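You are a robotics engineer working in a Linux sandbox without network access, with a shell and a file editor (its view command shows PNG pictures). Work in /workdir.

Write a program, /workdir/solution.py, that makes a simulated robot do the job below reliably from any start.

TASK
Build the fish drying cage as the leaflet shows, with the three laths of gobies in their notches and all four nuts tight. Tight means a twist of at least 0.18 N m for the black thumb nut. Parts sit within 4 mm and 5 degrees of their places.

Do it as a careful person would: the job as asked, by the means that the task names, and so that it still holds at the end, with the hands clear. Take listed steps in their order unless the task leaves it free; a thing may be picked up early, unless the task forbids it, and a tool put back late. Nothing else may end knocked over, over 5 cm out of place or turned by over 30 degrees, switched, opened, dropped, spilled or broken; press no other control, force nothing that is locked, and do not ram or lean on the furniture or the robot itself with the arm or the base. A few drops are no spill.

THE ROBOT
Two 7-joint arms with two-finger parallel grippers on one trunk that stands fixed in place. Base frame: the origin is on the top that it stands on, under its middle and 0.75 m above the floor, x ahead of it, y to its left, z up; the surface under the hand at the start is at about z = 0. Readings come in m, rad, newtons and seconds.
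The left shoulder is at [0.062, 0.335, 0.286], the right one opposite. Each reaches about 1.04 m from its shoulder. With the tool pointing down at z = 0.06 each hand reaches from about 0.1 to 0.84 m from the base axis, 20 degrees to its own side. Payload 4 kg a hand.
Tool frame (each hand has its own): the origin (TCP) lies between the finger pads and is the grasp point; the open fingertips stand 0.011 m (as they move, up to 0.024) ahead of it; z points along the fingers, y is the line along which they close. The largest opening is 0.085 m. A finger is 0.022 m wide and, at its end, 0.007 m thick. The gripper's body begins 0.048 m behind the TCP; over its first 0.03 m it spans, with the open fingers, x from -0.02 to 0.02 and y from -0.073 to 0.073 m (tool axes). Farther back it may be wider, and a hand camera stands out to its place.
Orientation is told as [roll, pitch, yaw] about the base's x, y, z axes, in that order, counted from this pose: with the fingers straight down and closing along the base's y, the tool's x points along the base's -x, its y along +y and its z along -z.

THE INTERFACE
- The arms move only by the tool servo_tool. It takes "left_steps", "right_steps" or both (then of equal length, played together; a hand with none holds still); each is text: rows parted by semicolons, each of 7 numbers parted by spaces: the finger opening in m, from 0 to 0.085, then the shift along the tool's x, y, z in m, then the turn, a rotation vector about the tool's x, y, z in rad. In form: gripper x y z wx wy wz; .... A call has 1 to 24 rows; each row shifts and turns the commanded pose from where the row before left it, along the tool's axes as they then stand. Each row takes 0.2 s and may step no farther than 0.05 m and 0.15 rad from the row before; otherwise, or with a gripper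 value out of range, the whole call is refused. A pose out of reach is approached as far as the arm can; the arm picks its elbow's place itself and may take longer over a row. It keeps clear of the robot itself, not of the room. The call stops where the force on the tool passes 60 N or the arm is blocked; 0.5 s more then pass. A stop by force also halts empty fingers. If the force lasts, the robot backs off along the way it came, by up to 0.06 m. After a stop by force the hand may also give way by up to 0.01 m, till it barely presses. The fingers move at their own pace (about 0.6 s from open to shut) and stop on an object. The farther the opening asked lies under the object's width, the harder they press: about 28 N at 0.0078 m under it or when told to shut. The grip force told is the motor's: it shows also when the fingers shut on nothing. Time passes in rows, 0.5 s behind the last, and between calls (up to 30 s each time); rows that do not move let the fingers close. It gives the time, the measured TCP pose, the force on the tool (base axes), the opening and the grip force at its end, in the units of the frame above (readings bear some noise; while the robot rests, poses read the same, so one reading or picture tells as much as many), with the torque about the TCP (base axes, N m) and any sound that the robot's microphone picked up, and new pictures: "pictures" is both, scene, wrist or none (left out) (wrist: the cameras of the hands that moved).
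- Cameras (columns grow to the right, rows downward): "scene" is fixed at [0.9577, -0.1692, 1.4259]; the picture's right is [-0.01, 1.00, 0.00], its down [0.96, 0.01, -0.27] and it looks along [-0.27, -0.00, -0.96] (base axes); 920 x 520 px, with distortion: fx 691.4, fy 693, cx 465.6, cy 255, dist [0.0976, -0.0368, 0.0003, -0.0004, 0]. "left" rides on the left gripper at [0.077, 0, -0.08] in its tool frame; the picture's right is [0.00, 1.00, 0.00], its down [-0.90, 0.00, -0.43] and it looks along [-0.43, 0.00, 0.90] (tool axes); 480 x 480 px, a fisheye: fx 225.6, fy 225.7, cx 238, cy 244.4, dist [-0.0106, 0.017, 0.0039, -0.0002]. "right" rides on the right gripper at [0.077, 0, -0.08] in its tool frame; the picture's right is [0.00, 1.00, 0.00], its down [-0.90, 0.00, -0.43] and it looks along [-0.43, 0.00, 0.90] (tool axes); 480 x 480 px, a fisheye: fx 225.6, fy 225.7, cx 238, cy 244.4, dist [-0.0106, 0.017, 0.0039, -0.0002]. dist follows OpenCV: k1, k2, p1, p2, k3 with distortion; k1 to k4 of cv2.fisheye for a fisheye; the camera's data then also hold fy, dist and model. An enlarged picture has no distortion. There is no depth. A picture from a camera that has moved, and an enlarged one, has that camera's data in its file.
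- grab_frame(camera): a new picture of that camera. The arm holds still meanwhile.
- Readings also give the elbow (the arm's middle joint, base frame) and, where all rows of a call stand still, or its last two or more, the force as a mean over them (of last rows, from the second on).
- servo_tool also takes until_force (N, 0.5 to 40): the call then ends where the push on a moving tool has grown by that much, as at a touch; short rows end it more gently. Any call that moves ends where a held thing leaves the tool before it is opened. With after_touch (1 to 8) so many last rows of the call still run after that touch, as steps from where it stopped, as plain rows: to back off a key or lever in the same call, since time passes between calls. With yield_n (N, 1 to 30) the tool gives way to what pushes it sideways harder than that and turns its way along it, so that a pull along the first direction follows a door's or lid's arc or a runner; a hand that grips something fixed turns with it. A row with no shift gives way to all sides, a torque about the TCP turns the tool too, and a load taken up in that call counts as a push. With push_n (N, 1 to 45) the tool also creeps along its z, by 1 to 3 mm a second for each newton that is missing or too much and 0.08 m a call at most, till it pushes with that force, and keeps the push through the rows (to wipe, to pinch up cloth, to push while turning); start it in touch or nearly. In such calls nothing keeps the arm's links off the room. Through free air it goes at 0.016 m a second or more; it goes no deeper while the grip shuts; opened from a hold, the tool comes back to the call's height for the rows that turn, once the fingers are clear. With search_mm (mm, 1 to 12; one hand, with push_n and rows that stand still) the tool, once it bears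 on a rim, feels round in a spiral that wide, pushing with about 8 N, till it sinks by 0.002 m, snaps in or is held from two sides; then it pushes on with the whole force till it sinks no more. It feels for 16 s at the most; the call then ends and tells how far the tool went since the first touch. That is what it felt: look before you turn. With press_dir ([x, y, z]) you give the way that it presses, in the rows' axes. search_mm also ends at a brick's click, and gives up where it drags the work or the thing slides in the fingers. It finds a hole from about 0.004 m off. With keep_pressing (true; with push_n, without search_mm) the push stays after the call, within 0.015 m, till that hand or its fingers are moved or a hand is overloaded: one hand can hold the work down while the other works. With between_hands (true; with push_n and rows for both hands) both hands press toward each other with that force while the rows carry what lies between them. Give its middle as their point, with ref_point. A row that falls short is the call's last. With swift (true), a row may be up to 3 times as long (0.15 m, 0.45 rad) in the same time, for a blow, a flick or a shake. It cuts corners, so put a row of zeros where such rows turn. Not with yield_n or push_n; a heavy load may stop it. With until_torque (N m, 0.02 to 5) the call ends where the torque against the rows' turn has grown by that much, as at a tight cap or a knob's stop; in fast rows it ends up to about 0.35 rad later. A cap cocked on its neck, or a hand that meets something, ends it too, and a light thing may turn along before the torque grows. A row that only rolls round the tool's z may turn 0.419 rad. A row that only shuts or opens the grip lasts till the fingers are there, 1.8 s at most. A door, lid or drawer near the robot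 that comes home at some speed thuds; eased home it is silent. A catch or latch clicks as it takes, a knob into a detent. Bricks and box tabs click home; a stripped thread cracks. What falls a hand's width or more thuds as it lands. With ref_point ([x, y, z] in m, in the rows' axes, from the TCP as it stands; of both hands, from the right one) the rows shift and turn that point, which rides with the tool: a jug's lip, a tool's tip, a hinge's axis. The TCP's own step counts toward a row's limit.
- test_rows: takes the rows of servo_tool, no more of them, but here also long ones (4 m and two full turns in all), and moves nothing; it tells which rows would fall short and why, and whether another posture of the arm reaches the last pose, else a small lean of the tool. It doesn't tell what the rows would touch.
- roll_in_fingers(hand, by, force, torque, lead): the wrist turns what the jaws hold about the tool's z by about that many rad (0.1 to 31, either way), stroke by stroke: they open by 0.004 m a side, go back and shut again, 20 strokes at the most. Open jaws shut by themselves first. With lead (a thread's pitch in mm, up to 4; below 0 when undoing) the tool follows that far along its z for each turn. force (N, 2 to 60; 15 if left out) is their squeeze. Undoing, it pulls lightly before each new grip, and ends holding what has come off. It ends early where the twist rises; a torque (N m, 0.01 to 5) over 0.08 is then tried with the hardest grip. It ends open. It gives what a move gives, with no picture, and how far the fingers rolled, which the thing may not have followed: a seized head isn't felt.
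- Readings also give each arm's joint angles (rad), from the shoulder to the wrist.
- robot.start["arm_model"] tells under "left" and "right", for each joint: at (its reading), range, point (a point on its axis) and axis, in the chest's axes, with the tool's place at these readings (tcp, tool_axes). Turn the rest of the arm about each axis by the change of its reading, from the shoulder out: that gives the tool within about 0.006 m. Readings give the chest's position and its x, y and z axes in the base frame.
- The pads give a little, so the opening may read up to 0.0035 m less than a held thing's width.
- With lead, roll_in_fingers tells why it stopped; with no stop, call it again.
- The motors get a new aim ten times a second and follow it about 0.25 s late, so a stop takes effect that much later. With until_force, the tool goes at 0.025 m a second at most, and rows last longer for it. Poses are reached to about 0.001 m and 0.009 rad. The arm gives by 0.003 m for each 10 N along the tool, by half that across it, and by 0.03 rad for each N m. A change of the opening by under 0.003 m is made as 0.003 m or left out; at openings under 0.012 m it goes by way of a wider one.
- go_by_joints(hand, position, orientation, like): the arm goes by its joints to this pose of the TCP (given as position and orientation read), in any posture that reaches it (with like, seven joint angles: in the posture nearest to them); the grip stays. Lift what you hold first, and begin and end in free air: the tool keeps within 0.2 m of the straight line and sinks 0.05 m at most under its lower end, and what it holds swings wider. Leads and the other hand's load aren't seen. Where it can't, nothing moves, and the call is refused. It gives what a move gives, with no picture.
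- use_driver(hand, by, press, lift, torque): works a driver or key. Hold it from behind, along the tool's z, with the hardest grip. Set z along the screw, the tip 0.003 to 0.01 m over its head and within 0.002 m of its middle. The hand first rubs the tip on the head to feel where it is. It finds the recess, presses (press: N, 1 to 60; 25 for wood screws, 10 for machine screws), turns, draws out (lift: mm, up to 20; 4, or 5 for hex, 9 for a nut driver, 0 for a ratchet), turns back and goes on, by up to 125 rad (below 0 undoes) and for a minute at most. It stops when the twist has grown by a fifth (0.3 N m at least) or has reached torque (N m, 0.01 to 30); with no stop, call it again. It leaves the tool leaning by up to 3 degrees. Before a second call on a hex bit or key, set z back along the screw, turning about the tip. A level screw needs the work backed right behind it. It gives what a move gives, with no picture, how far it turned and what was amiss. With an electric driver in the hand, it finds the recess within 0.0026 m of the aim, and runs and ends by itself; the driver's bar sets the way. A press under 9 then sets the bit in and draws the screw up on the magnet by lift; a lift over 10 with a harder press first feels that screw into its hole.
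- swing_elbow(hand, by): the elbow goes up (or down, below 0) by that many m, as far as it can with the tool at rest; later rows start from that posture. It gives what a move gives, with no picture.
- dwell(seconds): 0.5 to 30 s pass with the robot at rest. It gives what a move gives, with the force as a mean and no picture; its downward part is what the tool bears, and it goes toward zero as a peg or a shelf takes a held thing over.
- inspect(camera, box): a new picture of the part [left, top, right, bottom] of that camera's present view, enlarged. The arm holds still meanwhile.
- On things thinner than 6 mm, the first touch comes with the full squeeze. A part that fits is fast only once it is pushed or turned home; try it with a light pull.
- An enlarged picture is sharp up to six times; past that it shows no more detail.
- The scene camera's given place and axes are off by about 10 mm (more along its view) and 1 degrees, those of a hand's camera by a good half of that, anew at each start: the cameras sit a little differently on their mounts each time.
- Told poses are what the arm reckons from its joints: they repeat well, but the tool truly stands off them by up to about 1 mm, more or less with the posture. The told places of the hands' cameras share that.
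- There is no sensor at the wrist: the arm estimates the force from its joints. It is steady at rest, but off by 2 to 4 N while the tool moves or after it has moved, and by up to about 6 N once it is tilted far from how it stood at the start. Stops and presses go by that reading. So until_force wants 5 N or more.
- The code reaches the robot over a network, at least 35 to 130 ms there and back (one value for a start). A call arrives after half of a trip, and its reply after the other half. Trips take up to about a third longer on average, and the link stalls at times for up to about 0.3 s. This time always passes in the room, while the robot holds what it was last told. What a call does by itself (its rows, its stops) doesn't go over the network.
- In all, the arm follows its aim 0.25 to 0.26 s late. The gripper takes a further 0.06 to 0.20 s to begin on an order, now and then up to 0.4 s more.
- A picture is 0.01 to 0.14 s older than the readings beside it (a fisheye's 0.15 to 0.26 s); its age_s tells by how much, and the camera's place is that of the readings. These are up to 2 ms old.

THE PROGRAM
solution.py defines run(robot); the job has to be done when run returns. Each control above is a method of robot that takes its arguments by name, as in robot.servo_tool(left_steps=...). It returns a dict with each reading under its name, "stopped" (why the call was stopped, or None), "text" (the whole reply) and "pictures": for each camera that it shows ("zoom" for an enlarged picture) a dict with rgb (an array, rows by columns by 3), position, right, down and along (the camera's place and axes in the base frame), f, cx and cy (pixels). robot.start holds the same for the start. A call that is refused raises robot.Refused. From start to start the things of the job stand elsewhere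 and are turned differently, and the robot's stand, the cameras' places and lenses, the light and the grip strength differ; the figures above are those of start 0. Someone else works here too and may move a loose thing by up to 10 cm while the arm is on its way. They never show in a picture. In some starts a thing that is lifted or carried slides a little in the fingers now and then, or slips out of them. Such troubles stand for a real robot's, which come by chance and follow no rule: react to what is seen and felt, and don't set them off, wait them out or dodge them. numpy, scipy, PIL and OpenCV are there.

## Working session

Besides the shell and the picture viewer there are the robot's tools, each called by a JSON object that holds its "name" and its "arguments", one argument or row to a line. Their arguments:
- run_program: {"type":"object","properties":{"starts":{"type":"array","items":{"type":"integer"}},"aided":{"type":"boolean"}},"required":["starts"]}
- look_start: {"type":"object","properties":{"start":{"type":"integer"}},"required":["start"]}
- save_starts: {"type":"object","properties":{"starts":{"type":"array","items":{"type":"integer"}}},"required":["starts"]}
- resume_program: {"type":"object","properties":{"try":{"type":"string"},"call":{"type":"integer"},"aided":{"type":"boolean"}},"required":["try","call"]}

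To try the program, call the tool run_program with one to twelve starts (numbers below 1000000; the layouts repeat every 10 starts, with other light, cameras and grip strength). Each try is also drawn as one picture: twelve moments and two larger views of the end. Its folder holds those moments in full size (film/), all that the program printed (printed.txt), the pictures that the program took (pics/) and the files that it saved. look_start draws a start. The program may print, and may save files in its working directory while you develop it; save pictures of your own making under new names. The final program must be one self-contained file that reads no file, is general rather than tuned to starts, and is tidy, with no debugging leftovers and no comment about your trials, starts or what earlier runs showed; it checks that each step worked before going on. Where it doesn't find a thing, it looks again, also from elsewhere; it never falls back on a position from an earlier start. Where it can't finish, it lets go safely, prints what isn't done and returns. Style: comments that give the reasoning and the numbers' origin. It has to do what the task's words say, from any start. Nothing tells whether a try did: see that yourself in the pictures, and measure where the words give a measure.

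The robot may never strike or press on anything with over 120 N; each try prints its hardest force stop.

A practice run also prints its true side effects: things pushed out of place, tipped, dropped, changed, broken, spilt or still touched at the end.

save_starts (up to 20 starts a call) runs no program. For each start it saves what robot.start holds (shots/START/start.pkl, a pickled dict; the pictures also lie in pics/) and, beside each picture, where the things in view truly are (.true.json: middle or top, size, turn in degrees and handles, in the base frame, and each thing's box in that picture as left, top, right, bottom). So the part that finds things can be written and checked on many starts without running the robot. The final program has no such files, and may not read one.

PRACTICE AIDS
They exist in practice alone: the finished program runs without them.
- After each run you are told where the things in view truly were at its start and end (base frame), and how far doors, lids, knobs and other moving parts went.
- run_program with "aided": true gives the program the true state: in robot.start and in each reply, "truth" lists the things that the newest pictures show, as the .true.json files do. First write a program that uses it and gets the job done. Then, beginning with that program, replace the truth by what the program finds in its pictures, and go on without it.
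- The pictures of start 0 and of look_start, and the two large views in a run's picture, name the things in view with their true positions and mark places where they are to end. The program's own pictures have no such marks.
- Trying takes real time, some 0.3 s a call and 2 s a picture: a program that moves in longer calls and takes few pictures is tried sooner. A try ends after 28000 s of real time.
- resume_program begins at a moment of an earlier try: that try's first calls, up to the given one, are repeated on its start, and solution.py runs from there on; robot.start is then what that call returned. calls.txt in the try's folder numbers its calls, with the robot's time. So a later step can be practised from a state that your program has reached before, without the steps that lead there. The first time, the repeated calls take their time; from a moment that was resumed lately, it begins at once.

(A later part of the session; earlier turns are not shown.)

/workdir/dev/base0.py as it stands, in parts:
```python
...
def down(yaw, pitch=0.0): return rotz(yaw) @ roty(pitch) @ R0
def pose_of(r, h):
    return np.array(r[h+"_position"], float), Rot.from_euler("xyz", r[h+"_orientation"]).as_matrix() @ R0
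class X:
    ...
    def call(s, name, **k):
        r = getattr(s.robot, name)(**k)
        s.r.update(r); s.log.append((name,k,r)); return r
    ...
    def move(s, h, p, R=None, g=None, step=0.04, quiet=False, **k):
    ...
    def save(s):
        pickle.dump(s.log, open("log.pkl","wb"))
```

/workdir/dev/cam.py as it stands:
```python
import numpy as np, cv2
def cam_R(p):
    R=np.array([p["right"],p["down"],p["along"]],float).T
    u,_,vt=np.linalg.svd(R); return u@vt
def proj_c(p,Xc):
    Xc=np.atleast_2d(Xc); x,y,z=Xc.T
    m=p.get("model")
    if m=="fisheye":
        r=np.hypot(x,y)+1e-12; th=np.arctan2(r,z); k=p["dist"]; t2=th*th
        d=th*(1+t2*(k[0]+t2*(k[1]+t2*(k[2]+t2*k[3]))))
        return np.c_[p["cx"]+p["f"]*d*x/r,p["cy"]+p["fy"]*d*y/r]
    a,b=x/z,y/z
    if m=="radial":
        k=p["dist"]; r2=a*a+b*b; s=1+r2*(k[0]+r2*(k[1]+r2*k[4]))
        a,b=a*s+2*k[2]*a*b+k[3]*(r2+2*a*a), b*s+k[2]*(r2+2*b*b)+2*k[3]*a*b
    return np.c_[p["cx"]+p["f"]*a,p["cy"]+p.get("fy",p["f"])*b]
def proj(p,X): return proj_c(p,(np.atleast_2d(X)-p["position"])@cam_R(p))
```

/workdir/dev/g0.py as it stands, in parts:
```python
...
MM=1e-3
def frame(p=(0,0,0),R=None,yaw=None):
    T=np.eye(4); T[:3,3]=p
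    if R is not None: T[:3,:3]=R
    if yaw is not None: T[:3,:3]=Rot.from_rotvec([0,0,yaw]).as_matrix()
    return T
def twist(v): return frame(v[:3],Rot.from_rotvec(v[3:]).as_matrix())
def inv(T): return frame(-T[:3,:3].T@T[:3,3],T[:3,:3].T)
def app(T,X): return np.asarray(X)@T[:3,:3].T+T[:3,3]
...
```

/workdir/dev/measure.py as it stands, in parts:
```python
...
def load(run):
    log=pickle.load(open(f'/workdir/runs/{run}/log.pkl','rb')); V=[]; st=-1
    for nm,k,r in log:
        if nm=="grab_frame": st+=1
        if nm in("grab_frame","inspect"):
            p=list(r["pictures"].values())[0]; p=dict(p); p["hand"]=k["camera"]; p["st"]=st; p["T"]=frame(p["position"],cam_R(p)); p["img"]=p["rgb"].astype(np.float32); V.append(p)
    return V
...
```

View /tmp/a.png

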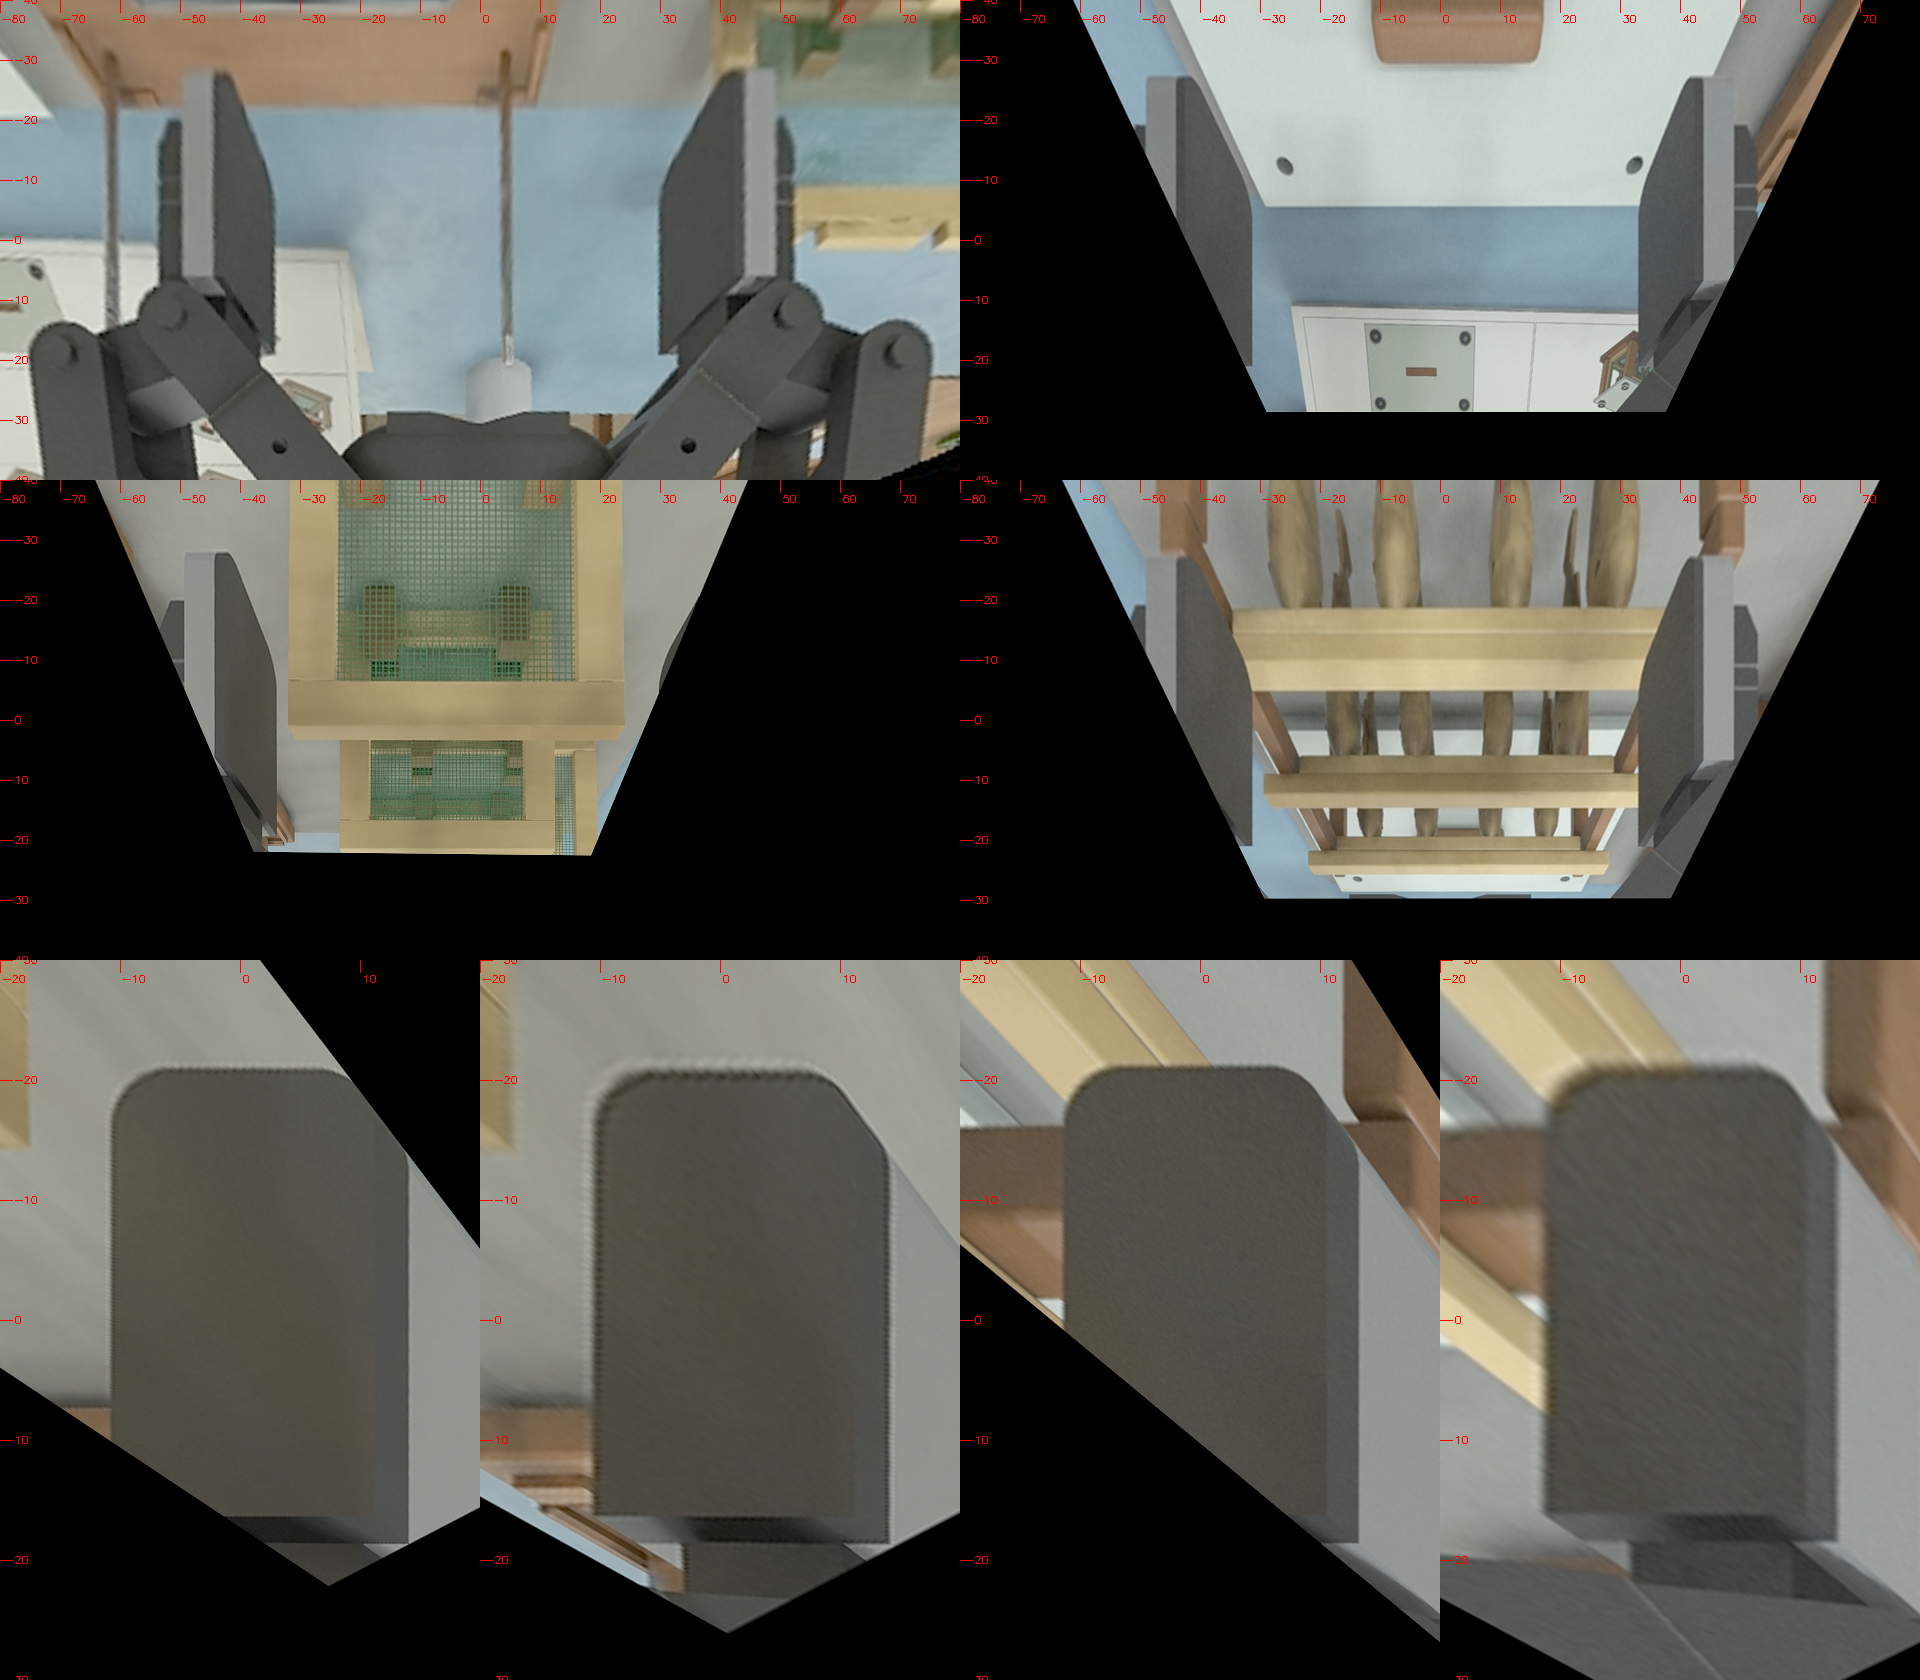

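```bash
cd /workdir/dev; cat > m7.py <<'EOF'
from g0 import *
from cam import *
import pickle,glob
from base0 import pose_of
log=pickle.load(open('/workdir/runs/006_start0/log.pkl','rb'))
last=None
for nm,k,r in log:
    if "left_position" in r: last=r
    if nm=="grab_frame":
        h=k["camera"]; p,R=pose_of(last,h); c=r["pictures"][h]; M=inv(frame(p,R))@frame(c["position"],cam_R(c)); print(h,"left_position" in r,(M[:3,3]*1e3).round(2),M[:3,2].round(4),M[:3,0].round(4))
for f in sorted(glob.glob('/workdir/shots/*/start.pkl'))[:8]:
    s=pickle.load(open(f,'rb'))
    for h in ("left","right"):
        p,R=pose_of(s,h); c=s["pictures"][h]; M=inv(frame(p,R))@frame(c["position"],cam_R(c)); print(f,h,(M[:3,3]*1e3).round(2),M[:3,2].round(4))
print([ (nm,list(r)) for nm,k,r in log if nm=="grab_frame"][0])
EOF
python3 m7.py
```

```text
right False [ 77.18  -0.22 -79.92] [-4.306e-01  8.000e-04  9.025e-01] [-3.0e-04  1.0e+00 -1.1e-03]
right False [ 76.76  -0.34 -79.85] [-4.304e-01  8.000e-04  9.026e-01] [-3.e-04  1.e+00 -1.e-03]
right False [ 76.76  -0.38 -79.93] [-4.311e-01  8.000e-04  9.023e-01] [-7.0e-04  1.0e+00 -1.2e-03]
right False [ 7.74e+01 -2.00e-02 -7.96e+01] [-4.312e-01 -6.000e-04  9.022e-01] [4.e-04 1.e+00 9.e-04]
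right False [ 76.94  -0.32 -79.75] [-4.299e-01  2.000e-04  9.029e-01] [-5.e-04  1.e+00 -5.e-04]
right False [ 77.04  -0.42 -79.75] [-4.304e-01 -2.000e-04  9.026e-01] [-8.e-04  1.e+00 -2.e-04]
right False [ 77.04  -0.42 -79.75] [-4.300e-01  6.000e-04  9.028e-01] [-6.e-04  1.e+00 -1.e-03]
right False [ 77.2   -0.32 -79.9 ] [-4.317e-01  5.000e-04  9.020e-01] [-5.e-04  1.e+00 -8.e-04]
right False [ 77.2   -0.22 -79.7 ] [-4.317e-01  5.000e-04  9.020e-01] [-5.e-04  1.e+00 -8.e-04]
left False [ 77.46   0.11 -79.45] [-0.4322  0.0013  0.9018] [ 7.0e-04  1.0e+00 -1.1e-03]
left False [ 77.86  -0.49 -79.34] [-0.4316  0.001   0.9021] [ 4.e-04  1.e+00 -9.e-04]
left False [ 76.9    0.51 -79.6 ] [-4.302e-01 -8.000e-04  9.027e-01] [-3.e-04  1.e+00  8.e-04]
left False [ 77.1    0.71 -79.5 ] [-0.4301 -0.001   0.9028] [-4.e-04  1.e+00  9.e-04]
left False [ 77.82  -0.09 -79.69] [-4.316e-01  6.000e-04  9.021e-01] [ 2.e-04  1.e+00 -6.e-04]
left False [ 76.88  -0.49 -79.72] [-4.295e-01  3.000e-04  9.030e-01] [ 7.e-04  1.e+00 -0.e+00]
left False [ 77.6   -0.38 -79.6 ] [-0.4315  0.0017  0.9021] [ 8.0e-04  1.0e+00 -1.5e-03]
/workdir/shots/0/start.pkl left [ 76.1   -0.35 -79.7 ] [-4.300e-01 -5.000e-04  9.028e-01]
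/workdir/shots/0/start.pkl right [ 76.6    0.52 -79.7 ] [-4.304e-01 -9.000e-04  9.026e-01]
/workdir/shots/1/start.pkl left [ 76.1   0.  -79.6] [-0.4305  0.001   0.9026]
/workdir/shots/1/start.pkl right [ 76.76   0.45 -79.75] [-4.313e-01  1.000e-04  9.022e-01]
/workdir/shots/107/start.pkl left [ 77.3  -0.3 -79.6] [-4.306e-01  2.000e-04  9.025e-01]
/workdir/shots/107/start.pkl right [ 76.94  -0.1  -79.85] [-4.310e-01  3.000e-04  9.024e-01]
/workdir/shots/11/start.pkl left [ 76.7  -0.4 -79.6] [-4.308e-01 -3.000e-04  9.025e-01]
/workdir/shots/11/start.pkl right [ 76.64   0.1  -80.05] [-0.4295 -0.0013  0.9031]
/workdir/shots/12/start.pkl left [ 77.04   0.25 -79.65] [-0.428  -0.0013  0.9038]
/workdir/shots/12/start.pkl right [ 77.14  -0.15 -79.55] [-4.279e-01  1.000e-04  9.038e-01]
/workdir/shots/123453/start.pkl left [ 77.6    0.24 -79.4 ] [-4.310e-01  8.000e-04  9.023e-01]
/workdir/shots/123453/start.pkl right [ 76.8   0.  -80. ] [-4.297e-01 -2.000e-04  9.030e-01]
/workdir/shots/13/start.pkl left [ 76.4   0.4 -79.6] [-4.295e-01 -6.000e-04  9.031e-01]
/workdir/shots/13/start.pkl right [ 76.88   0.26 -79.91] [-4.286e-01  1.000e-04  9.035e-01]
/workdir/shots/14/start.pkl left [ 77.46   0.19 -79.33] [-4.304e-01 -2.000e-04  9.026e-01]
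/workdir/shots/14/start.pkl right [ 77.2   -0.11 -79.6 ] [-4.303e-01 -7.000e-04  9.027e-01]
('grab_frame', ['stopped', 'text', 'taken', 'truth', 'pictures'])
```

```bash
cd /workdir; cat dev/base0.py dev/cam.py > solution.py; cat >> solution.py <<'EOF'
def run(robot):
    x = X(robot)
    h="right"
    x.move(h,[*x.cmd[h][0][:2],0.36])
    p=[0.5,-0.33,0.36]
    r=x.call("go_by_joints",hand=h,position=p,orientation=[0,0,np.pi],like=[0,0.5,0,1.4,0,1.3,0]); x.cmd[h]=(np.array(p),down(np.pi))
    p=np.array([0.53,-0.26,0.21])
    x.move(h,p)
    box=[260,100,340,180]
    for k in range(3):
        x.call("inspect",camera=h,box=box)
        x.call("dwell",seconds=0.5)
    x.call("inspect",camera=h,box=box)
    for d in [(.00025,0,0)]*8+[(-.00025,0,0)]*4+[(0,.00025,0)]*8+[(0,-.00025,0)]*4+[(0,0,.001),(0,0,-.001),(0,0,.01),(0,0,-.01)]:
        p=p+d; x.move(h,p,quiet=True)
        x.call("inspect",camera=h,box=box)
    x.save()
EOF
```

```text
(no output)
```

{"name": "run_program", "arguments": {
  "starts": [0],
  "aided": true
}}

```text
start 0: the program ran to its end; ended at 37 s after 66 calls; force stops 0; side effects: none; picture: runs/007_start0/film.png
truly, at the start (base frame, m): grooved post middle [0.608, -0.28, 0.076], turned 90.0 degrees; grooved post middle [0.608, -0.21, 0.076], turned 180.0 degrees; grooved post middle [0.608, -0.14, 0.076], turned 90.0 degrees; grooved post middle [0.608, -0.07, 0.076], turned 180.0 degrees; long gauze panel middle [0.423, -0.465, 0.074], turned 90.0 degrees; long gauze panel middle [0.498, -0.465, 0.074], turned 90.0 degrees; short gauze panel middle [0.572, -0.445, 0.075], turned 90.0 degrees; short gauze panel middle [0.647, -0.445, 0.075], turned 90.0 degrees; lath of gobies middle [0.675, 0.11, 0.07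], turned 180.0 degrees; lath of gobies middle [0.63, 0.11, 0.07], turned 180.0 degrees; lath of gobies middle [0.585, 0.11, 0.07], turned 180.0 degrees; cage roof middle [0.46, 0.11, 0.025], turned 90.0 degrees; black thumb nut middle [0.67, -0.28, 0.016], turned 90.0 degrees; black thumb nut middle [0.67, -0.21, 0.016], turned 90.0 degrees; black thumb nut middle [0.67, -0.14, 0.016], turned 90.0 degrees; black thumb nut middle [0.67, -0.07, 0.016], turned 90.0 degrees
truly, at the end (base frame, m): grooved post middle [0.608, -0.28, 0.076], turned 90.0 degrees; grooved post middle [0.608, -0.21, 0.076], turned 180.0 degrees; grooved post middle [0.608, -0.14, 0.076], turned 90.0 degrees; grooved post middle [0.608, -0.07, 0.076], turned 180.0 degrees; long gauze panel middle [0.423, -0.465, 0.074], turned 90.0 degrees; long gauze panel middle [0.498, -0.465, 0.074], turned 90.0 degrees; short gauze panel middle [0.572, -0.445, 0.075], turned 90.0 degrees; short gauze panel middle [0.647, -0.445, 0.075], turned 90.0 degrees; lath of gobies middle [0.675, 0.11, 0.07], turned 180.0 degrees; lath of gobies middle [0.63, 0.11, 0.07], turned 180.0 degrees; lath of gobies middle [0.585, 0.11, 0.07], turned 180.0 degrees; cage roof middle [0.46, 0.11, 0.025], turned 90.0 degrees; black thumb nut middle [0.67, -0.28, 0.016], turned 90.0 degrees; black thumb nut middle [0.67, -0.21, 0.016], turned 90.0 degrees; black thumb nut middle [0.67, -0.14, 0.016], turned 90.0 degrees; black thumb nut middle [0.67, -0.07, 0.016], turned 90.0 degrees
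move right [ 0.4745 -0.357   0.36  ] err mm [ 0.1  0.2 -0.2] mrad [-2. -4. -1.] F [0.7, 0.2, -1.0] op 0.0852 0.0 t 1.2 None
move right [ 0.53 -0.26  0.21] err mm [-0.3  0.3 -0.9] mrad [-2.   2.  -1.6] F [0.3, 0.6, -0.4] op 0.0852 0.0 t 11.4 None
```

```bash
cd /workdir/dev; cat > m8.py <<'EOF'
from g0 import *
from cam import *
import pickle,json
from base0 import pose_of,down
D=json.load(open('dims.json'))
log=pickle.load(open('/workdir/runs/007_start0/log.pkl','rb'))
a=np.radians(25.487); c,s=np.cos(a),np.sin(a); M=frame((.077,0,-.0797),np.array([[0,1,0],[-c,0,-s],[-s,0,c]]).T)
mt=twist(np.array([D[f"mr{k}"] for k in range(6)])*MM)
last=None; cmd=np.array([0.53,-0.26,0.21]); n=0; ref=None
for nm,k,r in log:
    if "left_position" in r: last=r
    if nm=="servo_tool" and n>0: cmd=cmd+down(np.pi)@np.array(k["right_steps"].split()[1:4],float)
    if nm=="inspect":
        n+=1
        v=r["pictures"]["zoom"]; p,R=pose_of(last,"right"); C=frame(v["position"],cam_R(v)); T=C@inv(M)
        g=v["rgb"].astype(float)[...,0]; m=(g<0.45*np.percentile(g,90)).astype(np.uint8); 
        uv0=proj_c(v,app(inv(C@mt),[.608,-.28,.143]))[0]
        yy,xx=np.mgrid[:480,:480]; w=np.clip((110-g)/30,0,1)*(np.hypot(xx-uv0[0],yy-uv0[1])<46)
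        uv=np.array([(w*xx).sum(),(w*yy).sum()])/w.sum()
        Cc=C@mt; d=Cc[:3,:3]@[(uv[0]-v["cx"])/v["f"],(uv[1]-v["cy"])/v["f"],1]; X=Cc[:3,3]+d*(.143-Cc[2,3])/d[2]
        o=np.array([0.53,-0.26,0.21])
        print(n,"cmd",((cmd-o)*1e3).round(2),"read",((p-o)*1e3).round(1),"cam",((T[:3,3]-o)*1e3).round(2),(Rot.from_matrix(T[:3,:3]@down(np.pi).T).as_rotvec()*1e3).round(1),"hole",((X-[.608,-.28,.143])*1e3).round(2)[:2],last["right_joint angles"])
EOF
python3 m8.py
```

```text
1 cmd [0. 0. 0.] read [-0.3  0.3 -0.9] cam [-0.37  0.63 -0.94] [-2.3  2.1 -1.5] hole [-0.11  0.42] [0.138, 0.48, -0.014, 1.553, 0.01, 1.11, -0.157]
2 cmd [0. 0. 0.] read [-0.1  0.2 -0.3] cam [-0.26  0.4  -0.04] [-0.8 -0.6 -2.2] hole [-0.08  0.07] [0.136, 0.478, -0.016, 1.555, 0.009, 1.107, -0.155]
3 cmd [0. 0. 0.] read [-0.1  0.2 -0.3] cam [-0.17  0.4  -0.13] [-0.8 -0.4 -2.2] hole [0.02 0.08] [0.136, 0.478, -0.016, 1.555, 0.009, 1.107, -0.155]
4 cmd [0. 0. 0.] read [-0.1  0.2 -0.3] cam [-0.27  0.4  -0.13] [-0.9 -0.4 -2.2] hole [-0.07  0.07] [0.136, 0.478, -0.016, 1.555, 0.009, 1.107, -0.155]
5 cmd [0.25 0.   0.  ] read [-0.1  0.2 -0.3] cam [-0.16  0.41 -0.13] [-0.8 -0.4 -2.2] hole [0.01 0.08] [0.136, 0.478, -0.016, 1.555, 0.009, 1.107, -0.155]
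6 cmd [0.5 0.  0. ] read [-0.1  0.2 -0.3] cam [-0.17  0.4  -0.13] [-0.8 -0.4 -2.2] hole [0.02 0.08] [0.136, 0.478, -0.016, 1.555, 0.009, 1.107, -0.155]
7 cmd [0.75 0.   0.  ] read [ 0.5  0.1 -0.6] cam [ 0.51  0.42 -0.31] [-0.8 -0.1 -2.3] hole [-0.34  0.12] [0.136, 0.48, -0.016, 1.553, 0.009, 1.108, -0.155]
8 cmd [1. 0. 0.] read [ 0.4  0.1 -0.3] cam [0.56 0.41 0.04] [-0.7 -0.8 -2.2] hole [0.13 0.09] [0.136, 0.478, -0.016, 1.553, 0.009, 1.108, -0.155]
9 cmd [1.25 0.   0.  ] read [ 0.4  0.1 -0.4] cam [ 0.55  0.42 -0.05] [-0.8 -0.6 -2.3] hole [0.13 0.1 ] [0.136, 0.478, -0.016, 1.553, 0.009, 1.108, -0.155]
10 cmd [1.5 0.  0. ] read [ 1.4  0.4 -0.2] cam [1.34 0.57 0.06] [-0.8 -0.5 -1.7] hole [-0.17  0.15] [0.136, 0.482, -0.016, 1.55, 0.009, 1.11, -0.155]
11 cmd [1.75 0.   0.  ] read [ 1.3  0.3 -0.3] cam [ 1.33  0.47 -0.03] [-0.8 -0.3 -1.8] hole [-0.08  0.12] [0.136, 0.482, -0.016, 1.55, 0.009, 1.11, -0.155]
12 cmd [2. 0. 0.] read [ 1.3  0.3 -0.3] cam [1.34 0.47 0.06] [-0.8 -0.5 -1.8] hole [-0.08  0.12] [0.136, 0.482, -0.016, 1.55, 0.009, 1.11, -0.155]
13 cmd [1.75 0.   0.  ] read [ 1.3  0.4 -0.3] cam [ 1.34  0.47 -0.04] [-0.8 -0.5 -1.7] hole [-0.07  0.12] [0.136, 0.482, -0.016, 1.55, 0.009, 1.11, -0.155]
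14 cmd [1.5 0.  0. ] read [ 1.3  0.3 -0.3] cam [ 1.33  0.47 -0.03] [-0.8 -0.4 -1.8] hole [-0.07  0.11] [0.136, 0.482, -0.016, 1.55, 0.009, 1.11, -0.155]
15 cmd [1.25 0.   0.  ] read [ 1.3  0.4 -0.3] cam [1.34 0.57 0.06] [-0.8 -0.5 -1.8] hole [-0.07  0.15] [0.136, 0.482, -0.016, 1.55, 0.009, 1.11, -0.155]
16 cmd [1. 0. 0.] read [ 0.2  0.2 -0.3] cam [ 0.53  0.5  -0.23] [-0.9 -0.3 -2.3] hole [0.16 0.09] [0.136, 0.48, -0.016, 1.553, 0.009, 1.108, -0.155]
17 cmd [1.   0.25 0.  ] read [ 0.3  0.2 -0.1] cam [ 0.64  0.41 -0.04] [-1.  -0.6 -2.4] hole [0.19 0.08] [0.136, 0.478, -0.016, 1.553, 0.009, 1.108, -0.155]
18 cmd [1.  0.5 0. ] read [ 0.3  0.2 -0.1] cam [ 0.63  0.41 -0.13] [-1.  -0.4 -2.4] hole [0.18 0.08] [0.136, 0.48, -0.016, 1.553, 0.009, 1.108, -0.155]
19 cmd [1.   0.75 0.  ] read [ 0.3  0.2 -0.1] cam [ 0.64  0.41 -0.14] [-1.  -0.5 -2.4] hole [0.19 0.07] [0.136, 0.48, -0.016, 1.553, 0.009, 1.108, -0.155]
20 cmd [1. 1. 0.] read [ 0.3  1.1 -0.3] cam [ 0.34  1.57 -0.14] [-0.9 -0.5 -1.9] hole [-0.01  0.19] [0.138, 0.48, -0.016, 1.553, 0.009, 1.108, -0.157]
21 cmd [1.   1.25 0.  ] read [ 0.3  1.  -0.4] cam [ 0.32  1.47 -0.22] [-0.9 -0.2 -1.9] hole [-0.05  0.1 ] [0.138, 0.48, -0.016, 1.553, 0.009, 1.108, -0.157]
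22 cmd [1.  1.5 0. ] read [ 0.3  1.  -0.4] cam [ 0.33  1.47 -0.13] [-0.9 -0.4 -1.9] hole [-0.04  0.1 ] [0.138, 0.48, -0.016, 1.553, 0.009, 1.108, -0.157]
23 cmd [1.   1.75 0.  ] read [ 0.3  1.  -0.4] cam [ 0.33  1.57 -0.13] [-0.9 -0.3 -1.8] hole [-0.05  0.1 ] [0.138, 0.48, -0.016, 1.553, 0.009, 1.108, -0.157]
24 cmd [1. 2. 0.] read [ 0.3  1.1 -0.4] cam [ 0.33  1.48 -0.13] [-0.9 -0.4 -1.9] hole [-0.04  0.11] [0.138, 0.48, -0.016, 1.553, 0.009, 1.108, -0.157]
25 cmd [1.   1.75 0.  ] read [ 0.3  1.  -0.4] cam [ 0.33  1.47 -0.13] [-0.9 -0.4 -1.9] hole [-0.05  0.1 ] [0.138, 0.48, -0.016, 1.553, 0.009, 1.108, -0.157]
26 cmd [1.  1.5 0. ] read [ 0.3  1.1 -0.4] cam [ 0.33  1.57 -0.13] [-0.8 -0.4 -1.8] hole [-0.05  0.14] [0.138, 0.48, -0.016, 1.553, 0.009, 1.108, -0.157]
27 cmd [1.   1.25 0.  ] read [ 0.3  1.1 -0.4] cam [ 0.33  1.58 -0.13] [-0.8 -0.4 -1.9] hole [-0.05  0.14] [0.138, 0.48, -0.016, 1.553, 0.009, 1.108, -0.157]
28 cmd [1. 1. 0.] read [ 0.3  1.  -0.4] cam [ 0.33  1.47 -0.13] [-0.9 -0.3 -1.9] hole [-0.05  0.09] [0.138, 0.48, -0.016, 1.553, 0.009, 1.108, -0.157]
29 cmd [1. 1. 1.] read [0.3 1.4 0.7] cam [0.35 1.39 0.95] [-0.9 -0.7 -2.2] hole [-0.    0.09] [0.138, 0.478, -0.016, 1.552, 0.009, 1.11, -0.157]
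30 cmd [1. 1. 0.] read [ 0.5  1.3 -0.3] cam [ 0.51  1.16 -0.01] [-1.2 -0.1 -2. ] hole [ 0.07 -0.02] [0.138, 0.48, -0.016, 1.553, 0.009, 1.108, -0.157]
31 cmd [ 1.  1. 10.] read [ 0.9  1.1 10.2] cam [ 0.87  1.21 10.33] [-0.6 -0.9 -2.1] hole [-0.05  0.43] [0.138, 0.469, -0.016, 1.532, 0.009, 1.138, -0.157]
32 cmd [1. 1. 0.] read [ 0.3  1.1 -0.1] cam [-0.02  1.39 -0.08] [-1.1  0.2 -2.3] hole [-0.06  0.04] [0.138, 0.48, -0.016, 1.553, 0.009, 1.108, -0.157]
```

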